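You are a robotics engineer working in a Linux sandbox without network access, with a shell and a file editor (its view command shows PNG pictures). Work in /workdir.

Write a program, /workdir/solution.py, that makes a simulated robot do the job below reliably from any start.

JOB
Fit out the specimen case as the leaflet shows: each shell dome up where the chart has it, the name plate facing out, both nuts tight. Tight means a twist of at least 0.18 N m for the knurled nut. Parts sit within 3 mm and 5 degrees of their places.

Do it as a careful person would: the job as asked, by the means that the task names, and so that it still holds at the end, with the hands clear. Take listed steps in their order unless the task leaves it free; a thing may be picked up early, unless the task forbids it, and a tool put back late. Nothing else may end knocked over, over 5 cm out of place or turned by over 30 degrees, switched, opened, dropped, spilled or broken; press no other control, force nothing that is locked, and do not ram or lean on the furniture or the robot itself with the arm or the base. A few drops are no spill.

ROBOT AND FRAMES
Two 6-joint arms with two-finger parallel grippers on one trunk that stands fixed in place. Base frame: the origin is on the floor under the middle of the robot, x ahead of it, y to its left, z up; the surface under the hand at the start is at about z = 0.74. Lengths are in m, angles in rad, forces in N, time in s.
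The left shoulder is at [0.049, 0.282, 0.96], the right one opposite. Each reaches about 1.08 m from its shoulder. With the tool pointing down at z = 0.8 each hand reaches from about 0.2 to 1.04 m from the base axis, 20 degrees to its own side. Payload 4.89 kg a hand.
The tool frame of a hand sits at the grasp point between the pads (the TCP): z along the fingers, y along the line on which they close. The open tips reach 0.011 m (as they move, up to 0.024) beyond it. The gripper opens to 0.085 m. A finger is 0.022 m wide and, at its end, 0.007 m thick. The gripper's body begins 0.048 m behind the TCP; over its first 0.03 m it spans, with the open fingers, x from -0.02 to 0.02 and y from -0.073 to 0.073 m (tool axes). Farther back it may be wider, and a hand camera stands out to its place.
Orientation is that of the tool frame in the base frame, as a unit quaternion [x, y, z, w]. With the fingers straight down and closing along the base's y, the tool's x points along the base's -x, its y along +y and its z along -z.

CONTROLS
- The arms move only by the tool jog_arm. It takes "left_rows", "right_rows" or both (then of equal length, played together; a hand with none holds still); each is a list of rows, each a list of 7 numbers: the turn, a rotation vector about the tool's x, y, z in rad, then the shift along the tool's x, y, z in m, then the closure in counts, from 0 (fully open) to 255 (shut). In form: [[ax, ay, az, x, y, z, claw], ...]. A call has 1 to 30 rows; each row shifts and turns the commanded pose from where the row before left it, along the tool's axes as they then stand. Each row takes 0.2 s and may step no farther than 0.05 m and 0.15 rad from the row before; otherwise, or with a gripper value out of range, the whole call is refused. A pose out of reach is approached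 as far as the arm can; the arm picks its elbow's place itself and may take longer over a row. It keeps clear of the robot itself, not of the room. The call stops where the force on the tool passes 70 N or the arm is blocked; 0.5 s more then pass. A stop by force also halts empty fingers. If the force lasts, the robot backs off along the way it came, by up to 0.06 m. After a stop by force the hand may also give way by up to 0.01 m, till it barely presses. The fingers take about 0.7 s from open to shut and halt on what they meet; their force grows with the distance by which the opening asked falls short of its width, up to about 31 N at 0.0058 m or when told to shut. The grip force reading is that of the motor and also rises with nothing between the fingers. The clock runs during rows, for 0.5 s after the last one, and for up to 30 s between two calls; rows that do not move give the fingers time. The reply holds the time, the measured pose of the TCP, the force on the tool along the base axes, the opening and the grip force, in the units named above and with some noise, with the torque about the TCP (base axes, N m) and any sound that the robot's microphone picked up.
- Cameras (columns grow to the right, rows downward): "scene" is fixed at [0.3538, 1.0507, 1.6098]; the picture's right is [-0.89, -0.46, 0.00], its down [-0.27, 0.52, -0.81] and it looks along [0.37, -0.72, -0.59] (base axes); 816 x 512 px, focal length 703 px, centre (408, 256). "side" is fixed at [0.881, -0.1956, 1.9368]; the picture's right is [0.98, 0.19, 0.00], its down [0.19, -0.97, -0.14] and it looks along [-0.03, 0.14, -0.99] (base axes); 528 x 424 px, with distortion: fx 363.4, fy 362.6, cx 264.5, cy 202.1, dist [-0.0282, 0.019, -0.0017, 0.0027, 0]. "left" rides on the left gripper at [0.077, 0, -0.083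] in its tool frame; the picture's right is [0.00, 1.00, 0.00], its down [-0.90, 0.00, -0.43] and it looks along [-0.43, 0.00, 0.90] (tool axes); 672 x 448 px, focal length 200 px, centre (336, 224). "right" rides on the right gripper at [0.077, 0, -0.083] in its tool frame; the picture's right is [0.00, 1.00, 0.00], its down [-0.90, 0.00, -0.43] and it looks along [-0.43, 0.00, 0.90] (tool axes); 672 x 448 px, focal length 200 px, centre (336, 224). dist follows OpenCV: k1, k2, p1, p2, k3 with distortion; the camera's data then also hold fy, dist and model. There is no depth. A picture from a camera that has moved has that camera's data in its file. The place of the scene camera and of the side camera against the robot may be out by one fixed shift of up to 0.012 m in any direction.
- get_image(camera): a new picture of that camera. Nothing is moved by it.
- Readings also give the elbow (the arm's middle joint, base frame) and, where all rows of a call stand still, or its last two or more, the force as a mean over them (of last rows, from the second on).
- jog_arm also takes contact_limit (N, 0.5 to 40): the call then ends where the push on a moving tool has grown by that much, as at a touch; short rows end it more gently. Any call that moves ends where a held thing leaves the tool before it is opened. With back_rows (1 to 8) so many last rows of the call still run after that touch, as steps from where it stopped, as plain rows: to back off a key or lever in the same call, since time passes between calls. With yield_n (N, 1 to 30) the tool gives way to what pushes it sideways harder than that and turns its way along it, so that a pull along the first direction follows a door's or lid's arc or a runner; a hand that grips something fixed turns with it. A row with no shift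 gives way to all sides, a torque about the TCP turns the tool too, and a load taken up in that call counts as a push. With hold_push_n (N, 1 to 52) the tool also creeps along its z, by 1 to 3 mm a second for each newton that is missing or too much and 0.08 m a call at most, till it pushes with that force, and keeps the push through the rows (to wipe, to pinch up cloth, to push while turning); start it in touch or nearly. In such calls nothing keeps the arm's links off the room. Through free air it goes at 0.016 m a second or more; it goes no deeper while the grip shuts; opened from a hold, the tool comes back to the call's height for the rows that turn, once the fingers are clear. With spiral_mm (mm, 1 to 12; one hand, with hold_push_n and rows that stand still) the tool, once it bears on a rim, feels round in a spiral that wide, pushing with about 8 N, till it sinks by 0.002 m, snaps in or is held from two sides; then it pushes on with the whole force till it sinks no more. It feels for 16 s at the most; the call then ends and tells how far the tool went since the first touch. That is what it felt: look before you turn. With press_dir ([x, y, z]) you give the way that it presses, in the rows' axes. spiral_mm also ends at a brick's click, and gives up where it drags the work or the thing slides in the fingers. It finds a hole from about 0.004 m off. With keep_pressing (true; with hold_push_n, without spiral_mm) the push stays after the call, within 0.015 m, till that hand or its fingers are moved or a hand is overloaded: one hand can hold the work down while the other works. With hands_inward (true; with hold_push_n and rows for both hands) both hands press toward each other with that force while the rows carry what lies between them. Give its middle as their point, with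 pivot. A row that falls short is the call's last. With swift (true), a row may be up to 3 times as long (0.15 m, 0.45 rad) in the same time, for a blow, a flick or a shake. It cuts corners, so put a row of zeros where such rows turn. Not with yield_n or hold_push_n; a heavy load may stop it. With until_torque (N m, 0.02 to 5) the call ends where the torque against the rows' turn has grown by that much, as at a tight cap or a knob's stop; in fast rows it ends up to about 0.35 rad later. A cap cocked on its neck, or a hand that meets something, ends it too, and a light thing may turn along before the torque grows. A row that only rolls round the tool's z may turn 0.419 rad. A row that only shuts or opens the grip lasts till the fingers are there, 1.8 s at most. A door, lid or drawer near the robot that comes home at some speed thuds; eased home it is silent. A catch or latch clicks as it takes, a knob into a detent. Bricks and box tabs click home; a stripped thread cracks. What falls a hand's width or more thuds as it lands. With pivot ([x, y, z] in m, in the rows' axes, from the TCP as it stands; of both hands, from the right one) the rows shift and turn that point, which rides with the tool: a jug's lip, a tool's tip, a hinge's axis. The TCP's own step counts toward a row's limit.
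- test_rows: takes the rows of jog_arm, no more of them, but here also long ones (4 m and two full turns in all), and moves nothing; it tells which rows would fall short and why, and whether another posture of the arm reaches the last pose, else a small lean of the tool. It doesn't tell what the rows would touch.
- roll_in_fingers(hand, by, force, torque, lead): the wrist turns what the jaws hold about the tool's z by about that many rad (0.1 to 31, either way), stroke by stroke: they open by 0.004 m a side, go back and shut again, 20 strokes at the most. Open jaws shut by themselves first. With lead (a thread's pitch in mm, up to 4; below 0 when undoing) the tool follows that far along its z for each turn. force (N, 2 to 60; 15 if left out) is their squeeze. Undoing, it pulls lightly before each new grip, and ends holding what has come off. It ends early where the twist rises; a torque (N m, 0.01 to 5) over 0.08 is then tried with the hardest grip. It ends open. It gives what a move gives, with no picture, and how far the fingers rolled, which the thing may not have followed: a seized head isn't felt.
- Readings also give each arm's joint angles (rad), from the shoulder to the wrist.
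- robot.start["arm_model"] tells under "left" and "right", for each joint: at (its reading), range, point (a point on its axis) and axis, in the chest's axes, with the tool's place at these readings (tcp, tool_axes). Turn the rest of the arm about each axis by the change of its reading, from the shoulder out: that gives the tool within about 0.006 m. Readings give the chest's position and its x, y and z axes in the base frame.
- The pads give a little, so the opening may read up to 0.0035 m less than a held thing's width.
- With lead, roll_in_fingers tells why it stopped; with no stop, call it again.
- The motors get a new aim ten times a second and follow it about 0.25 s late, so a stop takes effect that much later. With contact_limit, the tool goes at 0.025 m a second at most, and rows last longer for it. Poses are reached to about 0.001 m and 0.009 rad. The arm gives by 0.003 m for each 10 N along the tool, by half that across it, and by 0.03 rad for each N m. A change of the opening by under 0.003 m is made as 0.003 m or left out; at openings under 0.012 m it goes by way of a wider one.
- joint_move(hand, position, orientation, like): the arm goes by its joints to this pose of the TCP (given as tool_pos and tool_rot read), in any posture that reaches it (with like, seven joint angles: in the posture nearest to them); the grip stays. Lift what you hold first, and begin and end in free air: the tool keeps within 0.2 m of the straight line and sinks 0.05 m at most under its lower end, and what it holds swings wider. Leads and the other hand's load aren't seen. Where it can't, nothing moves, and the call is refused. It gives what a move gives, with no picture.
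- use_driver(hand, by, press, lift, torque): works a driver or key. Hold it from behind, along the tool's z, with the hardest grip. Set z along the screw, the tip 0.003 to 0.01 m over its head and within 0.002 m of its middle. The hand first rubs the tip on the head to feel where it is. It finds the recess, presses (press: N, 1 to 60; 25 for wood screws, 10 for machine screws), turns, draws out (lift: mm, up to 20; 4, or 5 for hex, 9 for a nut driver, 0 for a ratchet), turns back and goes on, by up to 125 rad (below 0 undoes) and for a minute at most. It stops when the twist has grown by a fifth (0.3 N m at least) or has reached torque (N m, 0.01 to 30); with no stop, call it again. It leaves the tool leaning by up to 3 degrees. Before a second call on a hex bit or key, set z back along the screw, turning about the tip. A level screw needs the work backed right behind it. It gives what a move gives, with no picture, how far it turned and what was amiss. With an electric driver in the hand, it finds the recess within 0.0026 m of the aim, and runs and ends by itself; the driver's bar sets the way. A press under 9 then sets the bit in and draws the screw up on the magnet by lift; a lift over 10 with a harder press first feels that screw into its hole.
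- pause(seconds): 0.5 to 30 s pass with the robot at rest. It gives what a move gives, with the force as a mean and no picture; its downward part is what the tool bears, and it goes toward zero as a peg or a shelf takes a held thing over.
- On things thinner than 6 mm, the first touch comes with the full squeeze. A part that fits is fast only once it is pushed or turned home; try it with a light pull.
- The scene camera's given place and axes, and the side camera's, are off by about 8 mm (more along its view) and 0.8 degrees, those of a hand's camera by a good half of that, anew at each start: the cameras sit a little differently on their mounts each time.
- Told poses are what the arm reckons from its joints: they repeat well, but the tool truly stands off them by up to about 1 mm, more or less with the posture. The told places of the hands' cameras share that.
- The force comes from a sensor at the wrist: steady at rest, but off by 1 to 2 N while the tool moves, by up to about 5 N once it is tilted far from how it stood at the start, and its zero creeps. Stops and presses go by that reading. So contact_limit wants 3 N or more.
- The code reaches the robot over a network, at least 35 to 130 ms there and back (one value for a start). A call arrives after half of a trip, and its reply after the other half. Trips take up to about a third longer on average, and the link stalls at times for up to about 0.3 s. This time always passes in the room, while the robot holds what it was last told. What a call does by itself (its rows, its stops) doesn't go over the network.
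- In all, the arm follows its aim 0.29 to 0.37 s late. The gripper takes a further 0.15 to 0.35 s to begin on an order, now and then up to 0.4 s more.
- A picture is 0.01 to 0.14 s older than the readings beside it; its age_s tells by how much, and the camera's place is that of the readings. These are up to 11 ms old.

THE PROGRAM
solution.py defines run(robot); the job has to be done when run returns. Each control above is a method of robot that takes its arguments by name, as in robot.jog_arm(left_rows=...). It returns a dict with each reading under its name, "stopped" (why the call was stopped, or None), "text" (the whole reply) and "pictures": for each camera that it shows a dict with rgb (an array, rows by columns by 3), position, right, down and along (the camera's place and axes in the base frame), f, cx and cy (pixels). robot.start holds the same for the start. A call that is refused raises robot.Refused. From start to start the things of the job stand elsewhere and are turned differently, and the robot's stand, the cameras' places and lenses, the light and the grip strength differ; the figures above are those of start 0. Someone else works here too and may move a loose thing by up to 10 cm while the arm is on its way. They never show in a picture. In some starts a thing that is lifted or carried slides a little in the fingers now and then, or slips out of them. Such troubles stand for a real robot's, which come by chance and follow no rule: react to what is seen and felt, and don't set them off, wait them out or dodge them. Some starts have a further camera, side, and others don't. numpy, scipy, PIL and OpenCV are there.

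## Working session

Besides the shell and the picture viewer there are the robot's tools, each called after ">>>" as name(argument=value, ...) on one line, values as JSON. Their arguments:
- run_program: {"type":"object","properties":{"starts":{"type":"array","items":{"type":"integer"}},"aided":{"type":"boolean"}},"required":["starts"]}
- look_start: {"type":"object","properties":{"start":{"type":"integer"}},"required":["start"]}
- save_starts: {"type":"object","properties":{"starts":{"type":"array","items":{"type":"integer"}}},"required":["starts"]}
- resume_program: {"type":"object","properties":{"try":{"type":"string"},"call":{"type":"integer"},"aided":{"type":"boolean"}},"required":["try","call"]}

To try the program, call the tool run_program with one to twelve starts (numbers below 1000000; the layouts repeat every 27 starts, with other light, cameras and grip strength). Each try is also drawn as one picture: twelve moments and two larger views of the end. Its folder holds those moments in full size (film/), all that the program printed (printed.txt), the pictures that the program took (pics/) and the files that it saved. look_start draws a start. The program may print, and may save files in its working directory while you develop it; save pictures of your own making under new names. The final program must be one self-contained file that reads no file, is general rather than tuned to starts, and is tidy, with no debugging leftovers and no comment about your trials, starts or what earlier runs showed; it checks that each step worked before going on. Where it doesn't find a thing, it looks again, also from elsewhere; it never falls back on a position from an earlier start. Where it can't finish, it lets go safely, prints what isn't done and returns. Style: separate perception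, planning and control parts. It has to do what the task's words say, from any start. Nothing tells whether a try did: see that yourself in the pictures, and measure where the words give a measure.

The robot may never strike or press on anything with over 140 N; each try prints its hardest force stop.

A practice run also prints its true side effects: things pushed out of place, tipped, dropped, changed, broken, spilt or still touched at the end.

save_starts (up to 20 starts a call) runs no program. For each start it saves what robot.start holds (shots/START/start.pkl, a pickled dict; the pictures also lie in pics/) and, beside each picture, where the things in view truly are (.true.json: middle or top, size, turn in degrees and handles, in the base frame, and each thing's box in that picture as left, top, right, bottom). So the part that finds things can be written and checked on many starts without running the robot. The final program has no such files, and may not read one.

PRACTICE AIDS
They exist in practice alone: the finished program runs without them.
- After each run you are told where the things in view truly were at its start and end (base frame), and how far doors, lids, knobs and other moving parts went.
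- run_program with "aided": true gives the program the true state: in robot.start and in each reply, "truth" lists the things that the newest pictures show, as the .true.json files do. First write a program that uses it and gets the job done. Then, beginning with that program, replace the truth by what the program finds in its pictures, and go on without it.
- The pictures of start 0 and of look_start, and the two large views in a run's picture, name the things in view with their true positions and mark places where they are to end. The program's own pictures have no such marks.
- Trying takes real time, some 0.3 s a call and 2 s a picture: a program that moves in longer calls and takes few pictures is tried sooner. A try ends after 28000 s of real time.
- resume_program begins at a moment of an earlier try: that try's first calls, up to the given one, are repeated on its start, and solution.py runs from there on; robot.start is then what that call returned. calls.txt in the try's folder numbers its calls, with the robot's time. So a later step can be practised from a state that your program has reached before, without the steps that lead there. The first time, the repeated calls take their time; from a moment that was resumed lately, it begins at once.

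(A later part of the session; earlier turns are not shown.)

```bash
cd /workdir/dev; cat src/f_ctl.py; sed -n 1,330p src/g_job.py
```

```text
# ======================================================================================
# Control
# ======================================================================================


class Trouble(Exception):
    """A step didn't work."""


class Hand:
    """One arm with its gripper and camera.

    Jogs are relative, so the commanded pose is tracked in `aim`. The body that the fingers hold is the `load`;
    its pose follows the hand until it is let go or lost.
    """

    DEAD_BAND = np.array([0.0007] * 3 + [0.006] * 3)

    def __init__(self, robot, side):
        self.robot, self.side, self.camera = robot, side, Camera()
        self.load = self.last_load = self.in_hand = None
        self._read(robot.start)
        self.aim, self.opening = self.pose, self.gap

    def _read(self, reply):
        rotation = Rotation.from_quat(reply[f"{self.side}_tool_rot"]).as_matrix()
        self.pose = rigid(rotation, reply[f"{self.side}_tool_pos"])
        self.gap, self.squeeze = reply[f"{self.side}_finger_gap"], reply[f"{self.side}_finger_force"]
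        self.joints = reply[f"{self.side}_joint angles"]
        if self.load:
            self.load.pose = self.pose @ self.in_hand
            if not self.pinching or "left the tool" in (reply["stopped"] or ""):
                self.load = None

    def _call(self, control, **arguments):
        """Returns why the call was stopped, or None."""
        try:
            reply = control(**arguments)
        except self.robot.Refused as refusal:
            raise Trouble(f"the robot refused: {refusal}") from refusal
        self._read(reply)
        return reply["stopped"]

    def offset_from(self, pose):
        """The measured pose less the given one: three shifts and three turns, in the base's axes."""
        return np.r_[self.pose[:3, 3] - pose[:3, 3], turn_vector(self.pose[:3, :3] @ pose[:3, :3].T)]

    def _jog(self, way, **options):
        """Plays a way that begins at the aim. Returns why it was stopped, or None."""
        claw = int(np.clip(round((0.0853 - self.opening) / 0.000333), 0, 255))
        steps = [inverse(start) @ end for start, end in zip(way, way[1:])]
        rows = [[*map(float, turn_vector(step[:3, :3])), *map(float, step[:3, 3]), claw] for step in steps]
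        stopped = self._call(self.robot.jog_arm, **{f"{self.side}_rows": rows}, **options)
        aim = way[-1]
        if stopped:
            passed = way_through(way, 0.0005)
            aim = min(passed, key=lambda pose: np.linalg.norm(self.offset_from(pose) * (1, 1, 1, 0.1, 0.1, 0.1)))
        offset = self.offset_from(aim)
        offset -= np.clip(offset, -self.DEAD_BAND, self.DEAD_BAND)
        self.aim = rigid(turn(offset[3:]) @ aim[:3, :3], aim[:3, 3] + offset[:3])
        return stopped

    def move(self, *poses, step=0.04, **options):
        """Goes through the poses in straight lines. Returns why it was stopped, or None."""
        way = way_through([self.aim, *poses], step)[1:]
        for first in range(0, len(way), 28):
            stopped = self._jog([self.aim] + way[first:first + 28], **options)
            if stopped:
                return stopped
        return None

    def go(self, *poses, step=0.04):
        """A move through free air, which nothing should stop."""
        stopped = self.move(*poses, step=step)
        if stopped:
            raise Trouble(f"the {self.side} hand was {stopped}")

    def rise(self, height, step=0.04):
        self.go(raised(self.aim, height), step=step)

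    def travel(self, pose, z=CLEAR_Z, step=0.04):
        self.go(*over_the_top(self.side, self.aim, pose, z), step=step)

    def tool_at(self, place):
        """The pose of the tool that brings its load to that place."""
        return place @ inverse(self.in_hand)

    def carry(self, end, way=None):
        """Takes the load along a way, or else above all that stands on the table, and feels its way down to the end."""
        self.check_hold()
        z = CARRY_Z + end[2, 3] - (end @ self.in_hand)[2, 3]
        self.go(*(way or over_the_top(self.side, self.aim, end, z)[:-1]), step=0.02)
        self.check_hold()
        if np.linalg.norm((end - self.aim)[:3, 3]) > 2 * MM and self.touch(end, 8, 0.005):
            self.rise(0.003)
        self.check_hold()

    def touch(self, pose, limit=4.0, step=0.0025):
        """Feels its way toward the pose. Returns how far short of it the hand ended."""
        stopped = self.move(pose, step=step, contact_limit=limit)
        return float(np.linalg.norm(self.offset_from(pose)[:3])) if stopped else 0.0

    def set_opening(self, opening):
        self.opening = opening
        if self._jog([self.aim, self.aim]):
            self._jog([self.aim, self.aim])

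    @property
    def pinching(self):
        return self.opening == 0 and self.gap > 1.5 * MM

    def grasp(self, body, least, most):
        """Shuts the fingers on a body, whose width between them has to lie within these bounds."""
        self.set_opening(0)
        if not least < self.gap < most:
            self.set_opening(min(self.gap + 0.008, OPEN))
            raise Trouble(f"the {self.side} hand missed its grip")
        self.load = self.last_load = body
        self.in_hand = inverse(self.pose) @ body.pose

    def check_hold(self):
        if not self.load:
            raise Trouble(f"the {self.side} hand lost what it held")

    def load_is_at(self, pose):
        """Corrects the grip by what was seen or felt."""
        self.check_hold()
        self.load.pose, self.in_hand = pose, inverse(self.pose) @ pose

    def screw(self, angle, lead, torque):
        """Turns what the jaws hold, stroke by stroke, and ends open. Returns whether the twist stopped it."""
        self.load = None
        stopped = self._call(self.robot.roll_in_fingers, hand=self.side, by=angle, lead=lead, torque=torque)
        self.aim, self.opening = self.pose, self.gap
        return any(word in (stopped or "") for word in ("torque", "too hard"))

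    def unwind(self):
        """Rolls the upright tool back to yaw 0, the way round that the wrist allows."""
        shares = np.linspace(0, 1, 15) * (self.joints[0] - self.joints[-1])
        self._jog([self.aim @ flat(0, 0, share) for share in shares])

    def look(self):
        picture = self.robot.get_image(camera=self.side)["pictures"][self.side]
        return View(picture, self.camera, self.pose[:3, 3], self.gap)


# ======================================================================================
# The job
# ======================================================================================

NEAR_TABLE = np.array([0.02, 0.02, 0.001, 0.003, 0.003, 0.1])
LID_IN_FINGERS = np.array([0.003, 0.003, 0.003, 0.03, 0.02, 0.03])
STRIP_IN_FINGERS = np.array([0, 0.001, 0, 0, 0, 0.01])
LOOKOUTS = {"left": ((0.88, 0.2, 0.92), (0.86, 0.45, 0.95), (0.74, 0.36, 0.92), (0.9, -0.02, 0.98)),
            "right": ((0.74, -0.1, 0.93), (0.88, -0.28, 0.95), (0.74, -0.3, 0.93), (0.9, 0.08, 0.98))}
LID_SLIDES = steps_within((0, 6 * MM, 6 * MM, 6 * DEG, 0, 9 * DEG), (1, 7, 7, 9, 1, 37))


class Job:
    def __init__(self, robot):
        self.left, self.right = Hand(robot, "left"), Hand(robot, "right")
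        self.case = self.case_start = self.work = self.lid = self.rack = None
        self.strips, self.in_rack, self.seated = [], [], []
        self.pieces, self.on_studs, self.searched, self.fallen = {}, {}, set(), set()

    # ---- Shared steps

    def park(self, hand):
        pose = tool_pose(0.56, 0.5 * SIDES[hand.side], 0.98)
        if distance(hand.aim, pose) > 0.01:
            hand.opening = OPEN
            hand.travel(pose)

    def take_turn(self, hand):
        """Gets the other hand out of the way."""
        self.park(self.left if hand is self.right else self.right)
        return hand

    def look_from(self, hand, pose):
        hand.opening = OPEN
        hand.travel(pulled_in(hand.side, pose))
        return hand.look()

    def refit(self, body, view, others=()):
        """Finds the case or the lid again: near where it was, unless it clearly matches better farther off."""
        start, body.freedom, fits = body.pose, NEAR_TABLE, []
        pattern, name = (CASE_PATTERN, "case") if body is self.case else (LID_PATTERN, "lid")
        for wide in (False, True):
            if wide:
                yaws = yaw_of(start) + np.arange(-20, 20.1, 1.5) * DEG
                body.pose, _ = slide_pattern(pattern, [view], Grid.around(start, 0.33, 2 * MM), yaws, (), start[2, 3])
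            fit([body, *others], [view], (6, 4, 2.5, 1.5, 1.5))
            note("refit", name, wide, ps(body.pose), body.support, body.seen, "moved", distance(start, body.pose) / MM)
            if body.seen > 40 and body.support > (0.45 if distance(start, body.pose) < 3 * MM else 0.72):
                fits.append((body.support - 0.08 * wide, at_height(levelled(body.pose), start[2, 3])))
                if body.support > 0.78:
                    break
        body.pose = max(fits, key=lambda found: found[0])[1] if fits else start
        if not fits:
            raise Trouble(f"the {name} is not where it was")

    def see_case(self, hand):
        over = shifted(self.case.pose, (0, 0.1 * SIDES[hand.side], 0))
        self.refit(self.case, self.look_from(hand, look_pose(hand.side, over, 0.2)))

    def find_again(self, body):
        """Finds a strip or the lid that has left its place or the fingers. Returns its uppermost face."""
        self.see_case(self.right)
        stations = ((0, 0, 0.2), (0, 0.09, 0.175), (0, -0.09, 0.175), (-0.07, 0, 0.175))
        views = [self.look_from(self.right, look_pose("right", shifted(body.pose, (dx, dy, 0)), height))
                 for dx, dy, height in stations]
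        face, merit, pose = find_fallen(body, views, self.in_rack + self.seated)
        note("fallen", FACES[body.shape].index(face), merit, ps(pose), "tilt", turn_vector(levelled(pose)[:3, :3].T @ pose[:3, :3]) / DEG, "from", ps(body.pose))
        if merit < 0.3:
            raise Trouble("a part that is not in its place wasn't found")
        if body is not self.lid and face is FACES[body.shape][0]:
            pose = levelled(pose)
        body.pose = pose @ inverse(face.frame)
        return face

    def obstacles(self, but=None):
        return ([Body(CASE_BULK, self.case.pose), Body(LID_BULK, self.lid.pose), Body(RACK_BULK, self.rack)]
                + [body for piece, body in self.pieces.items() if piece is not but])

    def in_case(self, pose):
        return clearance(pose[None, :3, 3], self.obstacles()[:1])[0] == 0

    def on_ground(self, pose):
        """The level pose on what lies below this one."""
        under = [clearance(pose[None, :3, 3], [body])[0] == 0 for body in self.obstacles()[:3]]
        heights = np.array([TABLE + CASE_FLOOR, self.lid.pose[2, 3] + GLASS_TOP, TABLE + RACK_TOP])
        return at_height(levelled(pose), heights[under].max(initial=TABLE))

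    # ---- Getting to know the table

    def find_case(self):
        for x, y in ((0.82, -0.08), (0.74, -0.2), (0.8, 0.06), (0.8, -0.35)):
            view = self.look_from(self.right, tool_pose(x, y, 0.98))
            pose, score = find_pattern(CASE_PATTERN, [view], -90 * DEG)
            note("search", ps(pose), score)
            if score > 0.5:
                return pose, view
        raise Trouble("the case wasn't found")

    def calibrated(self, views, rough):
        case = calibrate(views, rough)
        note("camera", ms(views[0].camera), case.support, ps(case.pose))
        if case.support < 0.75:
            raise Trouble("a camera could not be calibrated")
        return case

    def survey(self):
        self.take_turn(self.right)
        rough, first = self.find_case()
        x, y = rough[:2, 3]
        stations = ((-0.11, -0.32, 0.97, 0), (-0.12, -0.05, 0.89, 0), (-0.13, -0.06, 0.92, -80), (-0.13, 0.02, 0.92, 80))
        views = [first] + [self.look_from(self.right, tool_pose(x + dx, y + dy, z, yaw * DEG))
                           for dx, dy, z, yaw in stations]
        self.case = self.calibrated(views, rough)
        if not holder_shows(views, self.case.pose):
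            self.case.pose = self.case.pose @ flat(0, 0, np.pi)

        self.lid = Body(LID, find_pattern(LID_PATTERN, views[:1], -90 * DEG, [self.case])[0], ON_TABLE)
        self.refit(self.lid, views[0])
        self.case_start, self.work = self.case.pose, self.lid.pose
        self.rack, score = find_pattern(RACK_PATTERN, views[:3], 0, [self.case])
        note("case", ps(self.case.pose), "rack", ps(self.rack), score)
        if score < 0.5:
            raise Trouble("the rack wasn't found")
        self.strips = ([Body(LONG_DIVIDER, self.rack @ RACK_LONG, ON_TABLE / 5)]
                       + [Body(SHORT_DIVIDER, self.rack @ pose, ON_TABLE / 5) for pose in RACK_SHORTS]
                       + [Body(PLATE, self.rack @ RACK_PLATE, ON_TABLE / 5)])
        self.in_rack = list(self.strips)
        fit(self.in_rack, views[:2], (2.5, 2, 1.5))

        self.take_turn(self.left)
        stations = ((-0.12, 0.12, 0.9, 0), (-0.14, 0.12, 0.92, -80), (-0.14, 0.14, 0.92, 70), (-0.11, 0.26, 0.96, 0))
        self.calibrated([self.look_from(self.left, tool_pose(x + dx, y + dy, z, yaw * DEG))
                         for dx, dy, z, yaw in stations], self.case.pose)

    # ---- The lid and the case change places, so that the hands can work upright on the case

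    def grip_knob(self, target):
        """Grips the lid such that the hand can bring it to the target."""
        hand = self.take_turn(self.right)
        height = self.lid.pose[2, 3] - TABLE
        if min(abs(height), abs(height - CASE_TOP)) > 2 * MM:
            self.find_again(self.lid)
        else:
            self.refit(self.lid, self.look_from(hand, look_pose("right", self.lid.pose, 0.19 + height)))
        grip = first_in_reach("right", knob_grips(), [self.lid.pose, target], 0.05)
        if grip is None:
            raise Trouble("the lid is out of reach")
        hand.opening = 0.04
        hand.travel(raised(self.lid.pose @ grip, 0.025), CLEAR_Z + 0.02)
        if hand.touch(self.lid.pose @ grip) > 4 * MM:
            raise Trouble("the fingers met the lid from above")
        hand.grasp(self.lid, 19 * MM, 26 * MM)
        return hand

    def drag_case(self, target):
        hand, start = self.left, squared(self.case.pose)
        grip = first_in_reach("left", wall_grips(), [start, target], 0.03)
        if grip is None:
            raise Trouble("the case is out of reach")
        hand.opening = 0.03
        hand.travel(raised(start @ grip, 0.03))
        if hand.touch(start @ grip) < 3 * MM:
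            hand.grasp(self.case, 7 * MM, 15 * MM)
            hand.move(target @ grip, step=0.01, contact_limit=12)
            hand.set_opening(0.03)
            self.case.pose = at_height(levelled(self.case.pose), TABLE)
        hand.rise(0.04)

    def bring_case_near(self):
        hand = self.grip_knob(squared(self.case_start))
        aside = hand.tool_at(shifted(self.work, (0.02, -0.22, 0.066)))
        hand.carry(aside)
        for attempt in range(4):
            self.see_case(self.left)
            if distance(self.case.pose, self.work) < 0.015:
                break
            if attempt == 3:
                raise Trouble("the case could not be drawn near")
            self.drag_case(self.work)
        self.park(self.left)
        parking = lid_parking(self.case_start, self.case.pose)
        note("work", ps(self.work), "case", ps(self.case.pose), "parking", ps(parking))
        hand.carry(raised(hand.tool_at(parking), 0.008))
        hand.touch(raised(hand.tool_at(parking), -0.004), 3)
        hand.set_opening(0.04)
        hand.rise(0.03)
        self.lid.pose = parking

    def recalibrate(self, hand):
        """Sharpens the calibration with pictures from close by."""
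        self.take_turn(hand)
        side = SIDES[hand.side]
        stations = ((0.08 * side, 0.2, 0), (0.04 * side, 0.16, -85 * side), (-0.06 * side, 0.17, 0), (0, 0.16, 85 * side))
        views = [self.look_from(hand, look_pose(hand.side, shifted(self.case.pose, (0, dy, 0)), height, yaw * DEG))
                 for dy, height, yaw in stations]
        self.refit(self.case, views[0])
        case = Body(CASE, self.case.pose, ON_TABLE)
        fit([case], views, (3, 2, 1.5, 1.5), remount=True)
        note("camera", ms(hand.camera), case.support, ps(case.pose))
        self.case.pose = (case if case.support > 0.75 else self.calibrated(views, self.case.pose)).pose

    # ---- Dividers and name plate

    def grip_strip(self, hand, strip, grip):
        """Takes a standing strip by its faces."""
        tool = first_in_reach(hand.side, swayed(grip), [strip.pose], 0.03)
        if tool is None:
            raise Trouble("a part is out of reach")
        hand.opening = 0.018
        hand.travel(raised(strip.pose @ tool, 0.022))
        if hand.touch(strip.pose @ tool, step=0.004) > 2 * MM:
            raise Trouble("the fingers met a part from above")
        hand.grasp(strip, 2.5 * MM, 6.5 * MM)
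        hand.load_is_at(hand.pose @ inverse(grip))

    def take_by_edges(self, strip, face):
        hand, width = self.right, strip.shape.boxes[0, 1, 2]
        hand.opening = width + 0.012
        for tool, settled in edge_grips(strip, face):
            hand.travel(tool @ flat(0, 0, 0, -0.025))
            short = hand.touch(tool @ flat(0, 0, 0, 0.001), 3)
            note("edges", short / MM)
            if short < 4 * MM:
                hand.rise(0.0004)
                strip.pose = settled
                hand.grasp(strip, width - 4 * MM, width + 3 * MM)
                return
        raise Trouble("the fingers found no room beside a fallen part")

    def take_lying(self, strip, face, seat):
        """The right hand lifts a lying strip by its edges and tilts it; the left takes it over by its faces."""
        right, left = self.right, self.left
        if strip.shape is not PLATE:
            front = FACES[strip.shape][1]
            strip.pose, face = strip.pose @ face.frame @ inverse(front.frame), front
        grips = [face_grip(strip, OFF_CENTRE + 0.02 * lean, yaw_of(face.frame), lean) for lean in LEANS]
        grip = first_in_reach("left", grips, [self.case.pose @ seat], 0.05)
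        if grip is None:
            raise Trouble("the place for a fallen part is out of reach")
        self.take_by_edges(strip, face)
        right.carry(right.tool_at(HAND_OVER @ inverse(face.frame)))
        left.opening = 0.018
        left.travel(strip.pose @ grip @ flat(0, 0, 0, -0.04))
        left.touch(strip.pose @ grip, step=0.004)
        left.grasp(strip, 2.5 * MM, 6.5 * MM)
        right.set_opening(right.gap + 0.01)
        right.go(right.aim @ flat(0, 0, 0, -0.04))
        left.load_is_at(left.pose @ inverse(grip))
        return self.take_turn(left)

    def take_strip(self, strip, seat, along=0.0):
        """Returns the hand that holds the strip by its faces."""
        hand, grip = self.take_turn(self.right), face_grip(strip, along)
        if strip in self.in_rack:
            view = self.look_from(hand, look_pose("right", strip.pose @ flat(-0.03, 0), 0.175, yaw_of(strip.pose)))
            fit(self.in_rack, [view], (3, 2, 1.5, 1.5))
            note("rack fit", ps(strip.pose), strip.support)
        undisturbed = strip in self.in_rack and strip.support > 0.55
        self.in_rack = [other for other in self.in_rack if other is not strip]
        if not undisturbed:
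            face = self.find_again(strip)
            if face is not FACES[strip.shape][0]:
                return self.take_lying(strip, face, seat)
        self.grip_strip(hand, strip, grip)
        hand.rise(0.015, 0.008)
        return hand

    def line_up(self, hand, seat, tolerance, landmark=None):
        """Corrects the hand until a picture shows its load in line with the seat, a pose in the case."""
        for _ in range(4):
            hand.check_hold()
            part, view = hand.load, hand.look()
            part.pose = view.tool @ hand.in_hand
            if part is self.lid:
                hunt(part, view, LID_SLIDES, KNOB_MIDDLE)
            self.refit(self.case, view, [part, *self.seated])
            if landmark:
                part.pose = part.pose @ flat(end_shift(view, part, landmark, 12 * MM) or 0, 0)
            hand.in_hand, place = inverse(view.tool) @ part.pose, self.case.pose @ seat
            off = inverse(place) @ part.pose
            note("part", ps(off), part.support, part.seen, "grip", ps(inverse(hand.in_hand)), "tilt", turn_vector(off[:3, :3])[:2] / DEG)
            if abs(off[:2, 3]).max() < tolerance and abs(yaw_of(off)) < tolerance / 0.12:
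                return
            hand.go(at_height(place, 0) @ inverse(at_height(levelled(part.pose), 0)) @ view.tool)

    def rest_on_walls(self, hand, force):
        """Presses the strip that the hand holds on the walls below, which sets it level in the fingers."""
        if not hand.touch(raised(hand.aim, -0.022), force):
            raise Trouble("a part didn't come to rest on the walls")
        hand.load_is_at(at_height(levelled(hand.pose @ hand.in_hand), TABLE + CASE_TOP))

    def seat_divider(self, hand, seat, landmark):
        """Rubs a divider into its slots."""
        rim, beside = CASE_TOP - CASE_FLOOR, seat @ flat(0, 9 * MM)
        hand.carry(raised(hand.tool_at(self.case.pose @ beside), rim + 0.012))
        divider = hand.load
        divider.freedom = STRIP_IN_FINGERS
        self.line_up(hand, beside, 1.5 * MM, landmark)
        self.rest_on_walls(hand, 6)
        above = raised(hand.tool_at(self.case.pose @ seat), rim + 0.004)
        hand.go(raised(hand.aim, 0.004), above, step=0.005)
        self.line_up(hand, seat, 0.7 * MM, landmark)
        hand.rise(-0.0055, 0.003)
        for _ in range(3):
            hand.go(*spiral(hand.aim, 2.2 * MM, 3 * MM))
            hand.touch(at_height(hand.aim, above[2, 3] - rim - 0.008), 8, 0.004)
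            hand.check_hold()
            note("left", (divider.pose[2, 3] - TABLE - CASE_FLOOR) / MM, "grip", ps(inverse(self.case.pose @ seat) @ hand.pose))
            if divider.pose[2, 3] < TABLE + CASE_FLOOR + 4 * MM:
                hand.set_opening(0.016)
                hand.rise(0.04)
                self.seated.append(Body(divider.shape, self.case.pose @ seat))
                return
        raise Trouble("a divider didn't go down into its slots")

    def fit_long(self):
        seat = inverse(self.case.pose) @ squared(self.case.pose @ SEAT_LONG, 90 * DEG)
        self.seat_divider(self.take_strip(self.strips[0], seat), seat, -94 * MM)

    def fit_short(self, number):
        seat = sorted(SEAT_SHORTS, key=lambda seat: -(self.case.pose @ seat)[1, 3])[number]
        seat = inverse(self.case.pose) @ squared(self.case.pose @ seat, 0)
        self.seat_divider(self.take_strip(self.strips[1 + number], seat, OFF_CENTRE), seat, -72.5 * MM)

    def insert_plate(self, hand):
        """One corner goes down the wall into the holder and on to its end; the other follows, and the plate drops."""
        on_wall = flat(0, -76 * MM, 0, CASE_TOP + 0.012)
        hand.carry(hand.tool_at(self.case.pose @ on_wall))
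        self.refit(self.case, hand.look(), self.seated)
        hand.go(hand.tool_at(self.case.pose @ on_wall))
```

```bash
cd /workdir/dev; sed -n 331,800p src/g_job.py
```

```text
        self.rest_on_walls(hand, 8)

        def corner_at(x, y, z, lean=6 * DEG):
            return hand.tool_at(self.case.pose @ plate_by_corner(x * MM, y * MM, z * MM, lean))

        hand.go(raised(hand.aim, 0.003), corner_at(24.5, -85, 41), corner_at(24.5, -85, 28), step=0.005)
        hand.go(corner_at(24.5, -80.2, 28), step=0.002)
        short = hand.touch(corner_at(24.5, -80.2, 21.5), 6, 0.0015)
        note("corner in", short / MM)
        if short > 1.5 * MM:
            hand.go(corner_at(24.5, -85, 28), corner_at(24.5, -85, 45), step=0.005)
            return False
        short = hand.touch(corner_at(36, -80.2, 21.5), 3, 0.001)
        end = 36.7 - short / MM
        note("end", end)
        hand.go(corner_at(end, -80.5, 21.5, 0), step=0.001)
        hand.touch(corner_at(end, -80.8, 14, 0), 4, 0.001)
        hand.check_hold()
        note("plate", ps(inverse(self.case.pose @ SEAT_PLATE) @ hand.load.pose))
        hand.rise(0.001)
        hand.set_opening(0.015)
        return True

    def fit_plate(self):
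        plate = self.strips[5]
        hand = self.take_strip(plate, SEAT_PLATE)
        for _ in range(4):
            if not self.insert_plate(hand):
                continue
            probe = self.case.pose @ SEAT_PLATE @ grip_at(0, 9 * MM, PLATE_HEIGHT, 0, 0, 0.015)
            hand.go(raised(hand.aim, 0.018), raised(probe, 0.022))
            proud = hand.touch(raised(probe, -0.004), 5) - 4 * MM
            hand.rise(0.03)
            note("proud", proud / MM)
            if proud < -3 * MM:
                raise Trouble("the name plate is not in its holder")
            if proud < 2.5 * MM:
                return
            plate.pose = raised(self.case.pose @ SEAT_PLATE, proud)
            self.grip_strip(hand, plate, grip_at(0, 0, max(31 * MM - proud, 21 * MM), 0, 0, 4 * MM))
        raise Trouble("the name plate didn't go into its holder")

    # ---- Shells and nuts

    def loose(self, pieces):
        return [piece for piece in pieces if piece not in self.pieces or not self.in_case(self.pieces[piece].pose)]

    def overview(self, hand, wide):
        """Pictures of the table on a hand's side; a wide overview takes in the middle too."""
        y, side = (self.case.pose if hand is self.left else self.rack)[1, 3], hand.side
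        stations = LOOKOUTS[side] if wide else LOOKOUTS[side][:3]
        return [self.look_from(self.take_turn(hand), tool_pose(x, y + dy, z)) for x, dy, z in stations]

    def search(self, piece):
        """Maps the loose shells or nuts: the first time from their side of the table, then from all sides."""
        own, other = (self.right, self.left) if piece in NUTS else (self.left, self.right)
        wide, blank = own in self.searched, self.obstacles()[:3]
        views = (self.overview(other, wide) if wide else []) + self.overview(own, wide)
        self.searched.add(own)
        found = (dict(zip(self.loose(NUTS), find_nuts(views, blank))) if piece in NUTS
                 else find_shells(views, self.loose(SHELLS.values()), blank))
        note("found", wide, *(f"{piece.name} {ps(pose)}" for piece, pose in found.items()))
        self.pieces.update({piece: Body(piece.bulk, pose) for piece, pose in found.items()})

    def place_of(self, piece):
        if piece not in self.pieces:
            self.search(piece)
        if piece not in self.pieces:
            raise Trouble(f"the {piece.name} wasn't found")
        return self.on_ground(self.pieces[piece].pose)

    def sight(self, hand, piece):
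        """Finds a piece exactly, from straight above."""
        for _ in range(4):
            rough = self.place_of(piece)
            lean = least_lean(hand.side, rough)
            view = self.look_from(hand, look_pose(hand.side, rough, 0.165 + 0.03 * (lean > 0), 0, lean))
            blank = []
            if piece not in NUTS:
                blank = [self.case, *self.seated]
                if self.in_case(rough):
                    self.refit(self.case, view, self.seated)
            for radius in (0.02, 0.11):
                pose, score = locate_piece(view, piece, rough, radius, blank)
                note("sight", piece.name, radius, ps(pose), score, "in case", ps(inverse(self.case.pose) @ pose), self.true(piece, pose))
                if score > (0.42 if self.in_case(pose) else 0.5):
                    break
            else:
                break
            self.pieces[piece].pose = self.on_ground(pose)
            if distance(pose, rough) < 0.012:
                return
        del self.pieces[piece]
        raise Trouble(f"the {piece.name} is not where it was")

    def feel_down(self, hand, pinch, height):
        """Lowers the open fingers round a piece. Returns how high over the ground they met something."""
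        hand.opening = pinch.opening
        tool = raised(pinch.tool, tip_reach(pinch.opening) - tip_reach(pinch.width))
        hand.travel(raised(tool, height))
        short = hand.touch(raised(tool, -0.004), 3) - 0.004
        note("down", "width", pinch.width / MM, "opening", pinch.opening / MM, "room", pinch.room / MM, "high", short / MM, "yaw", tool_yaw(tool) / DEG)
        return short

    def pick_up(self, hand, piece, pinch):
        """Shuts the fingers, which draw the piece to the middle between them."""
        hand.rise(max(tip_reach(pinch.width) - tip_reach(pinch.opening), 0) + 0.0004)
        across = (pinch.tool[:3, 1] @ (hand.pose - pinch.tool)[:3, 3]) * pinch.tool[:3, 1]
        self.pieces[piece].pose = shifted(pinch.settled, across)
        hand.grasp(self.pieces[piece], 0.7 * piece.height * MM, OPEN)
        note("gap", hand.gap / MM)

    def grip_by_dome(self, hand, shell):
        """Moves the grip up the dome of a wide shell, until the fingers fit into its cell."""
        for _ in range(4):
            if abs(hand.gap - NARROW_GAP) < 0.8 * MM:
                return
            climb = shell.height_at(NARROW_GAP) - shell.height_at(hand.gap)
            hand.set_opening(shell.width * MM + 0.004)
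            hand.rise(climb)
            hand.grasp(self.pieces[shell], shell.height * MM, OPEN)
            note("dome", climb / MM, hand.gap / MM)

    def take_piece(self, hand, piece):
        pinch = table_pinch(hand.side, piece, self.pieces[piece].pose, self.obstacles(piece))
        if self.feel_down(hand, pinch, 0.03) > 0.005:
            self.pieces = {known: body for known, body in self.pieces.items() if self.in_case(body.pose)}
            raise Trouble(f"the fingers met something beside the {piece.name}")
        self.pick_up(hand, piece, pinch)

    def take_from_cell(self, hand, shell):
        """Takes a shell, or, where a finger finds no room beside it, pushes it toward the middle of its cell."""
        pose = self.pieces[shell].pose
        cell = self.case.pose @ nearest_cell(inverse(self.case.pose) @ pose)
        pinch = cell_pinch(shell, pose, cell)
        if self.feel_down(hand, pinch, 0.036) < 0.0025:
            self.pick_up(hand, shell, pinch)
            return
        hand.rise(0.0004)
        hand.set_opening(np.clip(pinch.opening - 2 * distance(pose, pinch.settled), 0.013, pinch.opening - 0.004))
        hand.set_opening(pinch.opening)
        hand.rise(0.035)

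    def carry_piece(self, hand, piece, end, via=()):
        studs = [Body(STUD_BULK, at_height(self.case.pose @ seat, TABLE)) for seat in SEAT_NUTS]
        way = low_way(hand.side, [hand.aim, *via, end], hand.in_hand, self.obstacles(piece) + studs + self.in_rack)
        hand.carry(end, way)

    def put_down(self, hand, pose, tight=False):
        """Lowers the load until it bears, and lets go. In a tight cell the fingers close in again above it."""
        short = hand.touch(raised(pose, -0.004), 3)
        note("put", short / MM, hand.gap / MM)
        hand.check_hold()
        hand.set_opening(hand.gap + (0.0032 if tight else 0.0045))
        if tight:
            hand.rise(0.005)
            hand.set_opening(hand.gap - 0.0035)
        hand.rise(0.035, 0.01)

    def set_aside(self, hand, piece, other, room=0.06):
        """Puts the piece that a hand holds where the other hand, which may be the same, can take it upright."""
        start = hand.load.pose
        spot = free_spot({hand.side, other.side}, start, self.obstacles(piece), room)
        pose = shifted(hand.pose, spot[:3, 3] - start[:3, 3])
        self.carry_piece(hand, piece, raised(pose, 0.02))
        self.put_down(hand, pose)

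    def rake(self, hand, piece, start, end):
        """Draws a far piece over the table toward the robot."""
        hand.opening = RAKE_GAP
        hand.travel(raised(start, 0.03))
        short = hand.touch(raised(start, -0.004), 3)
        note("rake", short / MM, ps(start), ps(end))
        if short > 0.008:
            raise Trouble(f"the fingers met something behind the {piece.name}")
        hand.rise(0.0012)
        way = end[:3, 3] - start[:3, 3]
        short = hand.touch(shifted(hand.aim, way), 6, 0.005)
        self.pieces[piece].pose = shifted(self.pieces[piece].pose, way * (1 - (short + 0.006) / np.linalg.norm(way)))
        hand.go(shifted(hand.aim, -0.012 * way / np.linalg.norm(way)), step=0.005)

    def hands_for(self, start, place):
        """The hand that takes a piece where it lies, and the hand that puts it in its place."""
        hands = (self.left, self.right)
        costs = {(taker, putter): least_lean(taker.side, start) + 9 * least_lean(putter.side, place)
                 + 0.01 * (taker is not putter) + 0.001 * (taker.aim[2, 3] > 0.97) for taker in hands for putter in hands}
        return min(costs, key=costs.get)

    def fetch(self, piece, place):
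        """Sees to it that a piece lies in the case, or where a hand that reaches the place can take it upright."""
        for _ in range(5):
            hand, putter = self.hands_for(self.place_of(piece), place)
            self.sight(self.take_turn(hand), piece)
            pose = self.pieces[piece].pose
            far = least_lean(hand.side, pose) > 0
            if self.in_case(pose) or hand is putter and not far:
                return hand, putter
            lane = far and rake_way(hand.side, piece, pose, self.obstacles(piece))
            if lane:
                self.rake(hand, piece, *lane)
            else:
                self.take_piece(hand, piece)
                self.set_aside(hand, piece, putter)
        raise Trouble(f"the {piece.name} could not be brought within reach")

    def take_shell(self, hand, shell):
        (self.take_from_cell if self.in_case(self.pieces[shell].pose) else self.take_piece)(hand, shell)

    def inspect(self, shell):
        """Looks at a shell on the open table from several sides. Returns its pose with its tilt."""
        place = self.pieces[shell].pose
        views = [self.look_from(self.left, look_pose("left", shifted(place, (dx, dy, 0)), 0.165))
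                 for dx, dy in ((0, 0), (-0.02, 0.11), (-0.1, 0), (-0.02, -0.11))]
        pose = shell_attitude(views, shell, place)
        note("attitude", shell.name, ps(pose), "tilt", np.arccos(pose[2, 2]) / DEG, self.true(shell, pose))
        return pose

    def turn_over(self, shell, grip):
        """Takes a shell by its rim with a leaning hand, and lets it go with the hand laid over the other way."""
        hand = self.left
        hand.opening = shell.length * MM + 0.01
        hand.travel(raised(grip, 0.035))
        if hand.touch(grip, 3) > 5 * MM:
            raise Trouble(f"the hand met something beside the {shell.name}")
        hand.rise(0.001)
        hand.grasp(self.pieces[shell], 0.7 * shell.height * MM, OPEN)
        end = laying_pose(hand.pose, self.obstacles(shell))
        upright = [tool_pose(*pose[:2, 3], TABLE + 0.075, tool_yaw(pose)) for pose in (grip, end)]
        hand.carry(raised(end, 0.03), [raised(hand.aim, 0.03), *upright, raised(end, 0.045)])
        short = hand.touch(end, 3)
        note("laid", short / MM, hand.gap / MM)
        hand.check_hold()
        hand.set_opening(hand.gap + 0.02)
        hand.go(hand.aim @ flat(0.01, 0, 0, -0.04), raised(end, 0.06), raised(upright[1], 0.015), step=0.02)

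    def right_shell(self, shell):
        """Sees to it that a shell that fell lies dome up on the table."""
        for _ in range(10):
            hand, _ = self.fetch(shell, flat(0.7, 0.5))
            grip, obstacles = None, self.obstacles(shell)
            if hand is self.left and clearance(self.pieces[shell].pose[None, :3, 3], obstacles)[0] > 0.035:
                pose = self.inspect(shell)
                if pose[2, 2] > 0.5:
                    self.fallen.remove(shell)
                    return
                grip = turning_grip(shell, pose, obstacles)
            if grip is not None:
                self.turn_over(shell, grip)
                continue
            self.take_shell(hand, shell)
            if hand.load:
                self.set_aside(hand, shell, self.left, 0.15)
        raise Trouble(f"the {shell.name} could not be turned dome up")

    def tool_in_cell(self, hand, shell, slide):
        """The fingers open across an oblong shell; for a round one, along a diagonal or as they stand in the cell."""
        place, yaw = self.case.pose @ cell_seat(shell.name), tool_yaw(hand.aim)
        if shell.oblong:
            yaw += wrap(tool_yaw(hand.tool_at(place)) + shell.skew * DEG - yaw, np.pi)
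        elif not slide:
            diagonals = wrap(yaw_of(self.case.pose) + np.array([DIAGONAL, -DIAGONAL]), np.pi)
            yaw = diagonals[abs(diagonals - yaw).argmin()]
        return tool_for(place, hand.in_hand, yaw if abs(yaw) < 110 * DEG else wrap(yaw, np.pi))

    def put_in_cell(self, hand, shell):
        slide = distance(hand.load.pose, self.case.pose @ cell_seat(shell.name)) < 0.025
        if slide:
            hand.rise(0.001)
            hand.touch(at_height(self.tool_in_cell(hand, shell, slide), hand.aim[2, 3]), 4)
        else:
            above = CASE_TOP - CASE_FLOOR + 0.008
            over = raised(self.tool_in_cell(hand, shell, slide), above)
            self.carry_piece(hand, shell, over, lane_to(over, hand.aim, self.case.pose))
            self.refit(self.case, hand.look(), self.seated)
            hand.go(raised(self.tool_in_cell(hand, shell, slide), above - 0.004))
        self.put_down(hand, self.tool_in_cell(hand, shell, slide), too_wide(shell))

    def place_shell(self, shell, allowance):
        """The allowance is a share of the job's tolerance; it grows with each correction."""
        seat = cell_seat(shell.name)
        if shell in self.fallen:
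            self.right_shell(shell)
        for leniency in (0, 0, 0.1, 0.2, 0.4, 0.8):
            hand, putter = self.fetch(shell, self.case.pose @ seat)
            pose = self.pieces[shell].pose
            off = misplacement(shell, pose, self.case.pose @ seat)
            if off < allowance + leniency:
                if off > 1:
                    print(f"The {shell.name} lies a little off its place.")
                return
            self.take_shell(hand, shell)
            if not hand.load:
                continue
            if hand is putter and too_wide(shell) and not self.in_case(pose):
                self.grip_by_dome(hand, shell)
            if hand is putter and (not shell.oblong or hand.gap < min(shell.width * MM, NARROW_GAP) + 1.5 * MM):
                self.put_in_cell(hand, shell)
            else:
                self.set_aside(hand, shell, putter)
        raise Trouble(f"the {shell.name} didn't come to its place")

    # ---- Lid and nuts

    def fit_lid(self):
        seat = inverse(self.case.pose) @ squared(self.case.pose @ SEAT_LID)
        hand = self.grip_knob(self.case.pose @ seat)
        hand.go(pulled_in("right", raised(hand.aim, 0.02)), step=0.01)
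        self.lid.freedom = LID_IN_FINGERS
        for radius in (2.2 * MM, 3 * MM, 3 * MM):
            hand.carry(raised(hand.tool_at(self.case.pose @ seat), STUD_TOP - CASE_TOP + 0.006))
            self.line_up(hand, seat, 0.7 * MM)
            hand.touch(raised(hand.aim, TABLE + STUD_TOP - 0.0015 - self.lid.pose[2, 3]), 3, 0.001)
            hand.go(*spiral(hand.aim, radius, 3 * MM))
            hand.touch(raised(hand.aim, -0.02), 8)
            hand.check_hold()
            note("lid", ps(inverse(self.case.pose @ seat) @ self.lid.pose))
            if self.lid.pose[2, 3] < TABLE + CASE_TOP + 2.5 * MM:
                hand.set_opening(0.04)
                hand.rise(0.03)
                self.lid.pose, self.case.shape = self.case.pose @ seat, SHUT_CASE
                return
        raise Trouble("the lid didn't go down over the studs")

    def follow_case(self, view):
        """Finds the shut case again, and its lid with it."""
        self.refit(self.case, view)
        self.lid.pose = squared(self.case.pose @ SEAT_LID)

    def nut_seat(self, nut):
        return sorted(SEAT_NUTS, key=lambda seat: -(self.case.pose @ seat)[1, 3])[NUTS.index(nut)]

    def start_nut(self, nut):
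        """Sets a nut on its stud, and keeps hold of it."""
        seat = self.nut_seat(nut)
        hand, _ = self.fetch(nut, self.case.pose @ seat)
        self.take_piece(hand, nut)
        above = at_height(seat, STUD_TOP + 0.006)
        over = raised(tool_for(self.case.pose @ above, hand.in_hand, 0), 0.01)
        self.carry_piece(hand, nut, over, lane_to(over, hand.aim, self.case.pose))
        self.follow_case(hand.look())
        hand.go(tool_for(self.case.pose @ above, hand.in_hand, 0))
        hand.touch(raised(hand.aim, -0.015), 3, 0.001)
        for radius in (2 * MM, 3.5 * MM, 3.5 * MM, None):
            hand.check_hold()
            note("nut", ps(inverse(self.case.pose @ seat) @ hand.load.pose))
            sunk = TABLE + STUD_TOP - hand.load.pose[2, 3]
            if sunk > 3.5 * MM:
                return hand
            if not radius or sunk < -1.3 * MM:
                break
            hand.go(*spiral(hand.aim, radius, 1.5 * MM))
            hand.touch(raised(hand.aim, -0.009), 3, 0.001)
        self.set_aside(hand, nut, hand)
        raise Trouble("a nut didn't go onto its stud")

    def regrip_nut(self, nut):
        seat = self.nut_seat(nut)
        hand = self.take_turn(self.hands_for(self.case.pose @ seat, self.case.pose @ seat)[1])
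        self.follow_case(self.look_from(hand, look_pose(hand.side, self.case.pose @ seat, 0.2)))
        self.pieces[nut].pose = raised(self.case.pose @ seat, self.on_studs[nut])
        grip = flat(*self.pieces[nut].pose[:2, 3], 0, self.pieces[nut].pose[2, 3]) @ grip_at(0, 0, 2 * MM, 0, 0, 0.026)
        hand.opening = 0.038
        hand.travel(raised(grip, 0.025))
        hand.touch(grip)
        hand.grasp(self.pieces[nut], 20 * MM, 30 * MM)
        return hand

    def fit_nut(self, nut):
        hand = self.regrip_nut(nut) if nut in self.on_studs else self.start_nut(nut)
        self.on_studs[nut], torque = 0.0, nut_torque(hand.squeeze)
        tight = any(hand.screw(31, 1.0, torque) for _ in range(4))
        hand.unwind()
        if torque < MOST_TORQUE:
            hand.set_opening(0)
            hand.move(hand.aim @ flat(0, 0, 0.3), step=0.005, until_torque=MOST_TORQUE)
            hand.set_opening(0.036)
        probe = self.case.pose @ self.nut_seat(nut) @ grip_at(0, 0, NUT_HEIGHT, -yaw_of(self.case.pose), 0, 0.015)
        hand.rise(0.025)
        hand.set_opening(0.015)
        proud = self.on_studs[nut] = hand.touch(raised(probe, -0.006), 3) - 6 * MM
        hand.rise(0.03)
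        note("proud", proud / MM, tight)
        if proud < -4 * MM:
            del self.on_studs[nut], self.pieces[nut]
            raise Trouble("a nut is not on its stud")
        if proud > 2.5 * MM or not tight:
            raise Trouble("a nut is not tight on the lid")

    def return_case(self):
        target = squared(self.case_start @ SEAT_LID)
        hand = self.grip_knob(target)
        before = self.lid.pose
        hand.move(hand.tool_at(target), step=0.005, contact_limit=15)
        hand.set_opening(0.04)
        hand.rise(0.03)
        self.lid.pose = at_height(levelled(self.lid.pose), target[2, 3])
        self.case.pose = self.lid.pose @ inverse(before) @ self.case.pose

    # ---- The whole job

    def let_go(self):
        """Sets down what a hand still holds, and draws both hands back."""
        for hand in (self.left, self.right):
            if hand.opening == 0:
                self.fallen |= {piece for piece, body in self.pieces.items() if body is hand.last_load
                                and (body.pose - self.on_ground(body.pose))[2, 3] > 0.012}
                hand.set_opening(0)
            if hand.pinching:
                hand.touch(raised(hand.aim, -0.08), 3)
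                hand.set_opening(hand.gap + 0.006)
            hand.move(pulled_in(hand.side, at_height(hand.aim, max(CLEAR_Z, hand.aim[2, 3]))))

    def attempt(self, name, step, *arguments):
        try:
            step(*arguments)
        except (Trouble, ValueError) as trouble:
            print(f"{name}: {trouble}")
            note(traceback.format_exc() if isinstance(trouble, ValueError) else None)
            self.let_go()
            return False
        note(self.checkpoint(name))
        return True

    def finish(self, steps):
        """Tries each step, and comes back to those that failed. Returns the names of those that stay undone."""
        for _ in range(3):
            steps = [step for step in steps if not (self.attempt(*step) or self.attempt(*step))]
        return [step[0] for step in steps]

    def stages(self):
        """The stages of the job in their order, each as a function that lists its steps."""
        def shells(what, allowance):
            return [(f"{what} {shell.name}", self.place_shell, shell, allowance) for shell in filling_order(self.case.pose)]

        return {
            "finding the things": lambda: [("survey", self.survey)],
            "bringing the case within reach": lambda: [("case", self.bring_case_near)],
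            "calibrating": lambda: [(f"{hand.side} camera", self.recalibrate, hand) for hand in (self.left, self.right)],
            "the long divider": lambda: [("long divider", self.fit_long)],
            "the short dividers": lambda: [(f"short divider {k + 1}", self.fit_short, k) for k in range(4)],
            "the shells": lambda: shells("placing the", 0.82),
            "the name plate": lambda: [("name plate", self.fit_plate)],
            "checking the shells": lambda: shells("checking the", 1.0),
            "the lid": lambda: [("lid", self.fit_lid)],
            "the nuts": lambda: [(nut.name, self.fit_nut, nut) for nut in NUTS],
            "putting the case back": lambda: [("finished case", self.return_case)]}


def run(robot):
    job = Job(robot)
    stages = job.stages()
    for number, (stage, steps) in enumerate(stages.items()):
        undone = job.finish(steps())
        if undone:
            print(f"Not done: {', '.join(undone)}. Not begun: {', '.join(list(stages)[number + 1:]) or 'nothing'}.")
            break
    else:
        print("The case is fitted out.")
    job.finish([(f"parking the {hand.side} hand", job.park, hand) for hand in (job.left, job.right)])
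```

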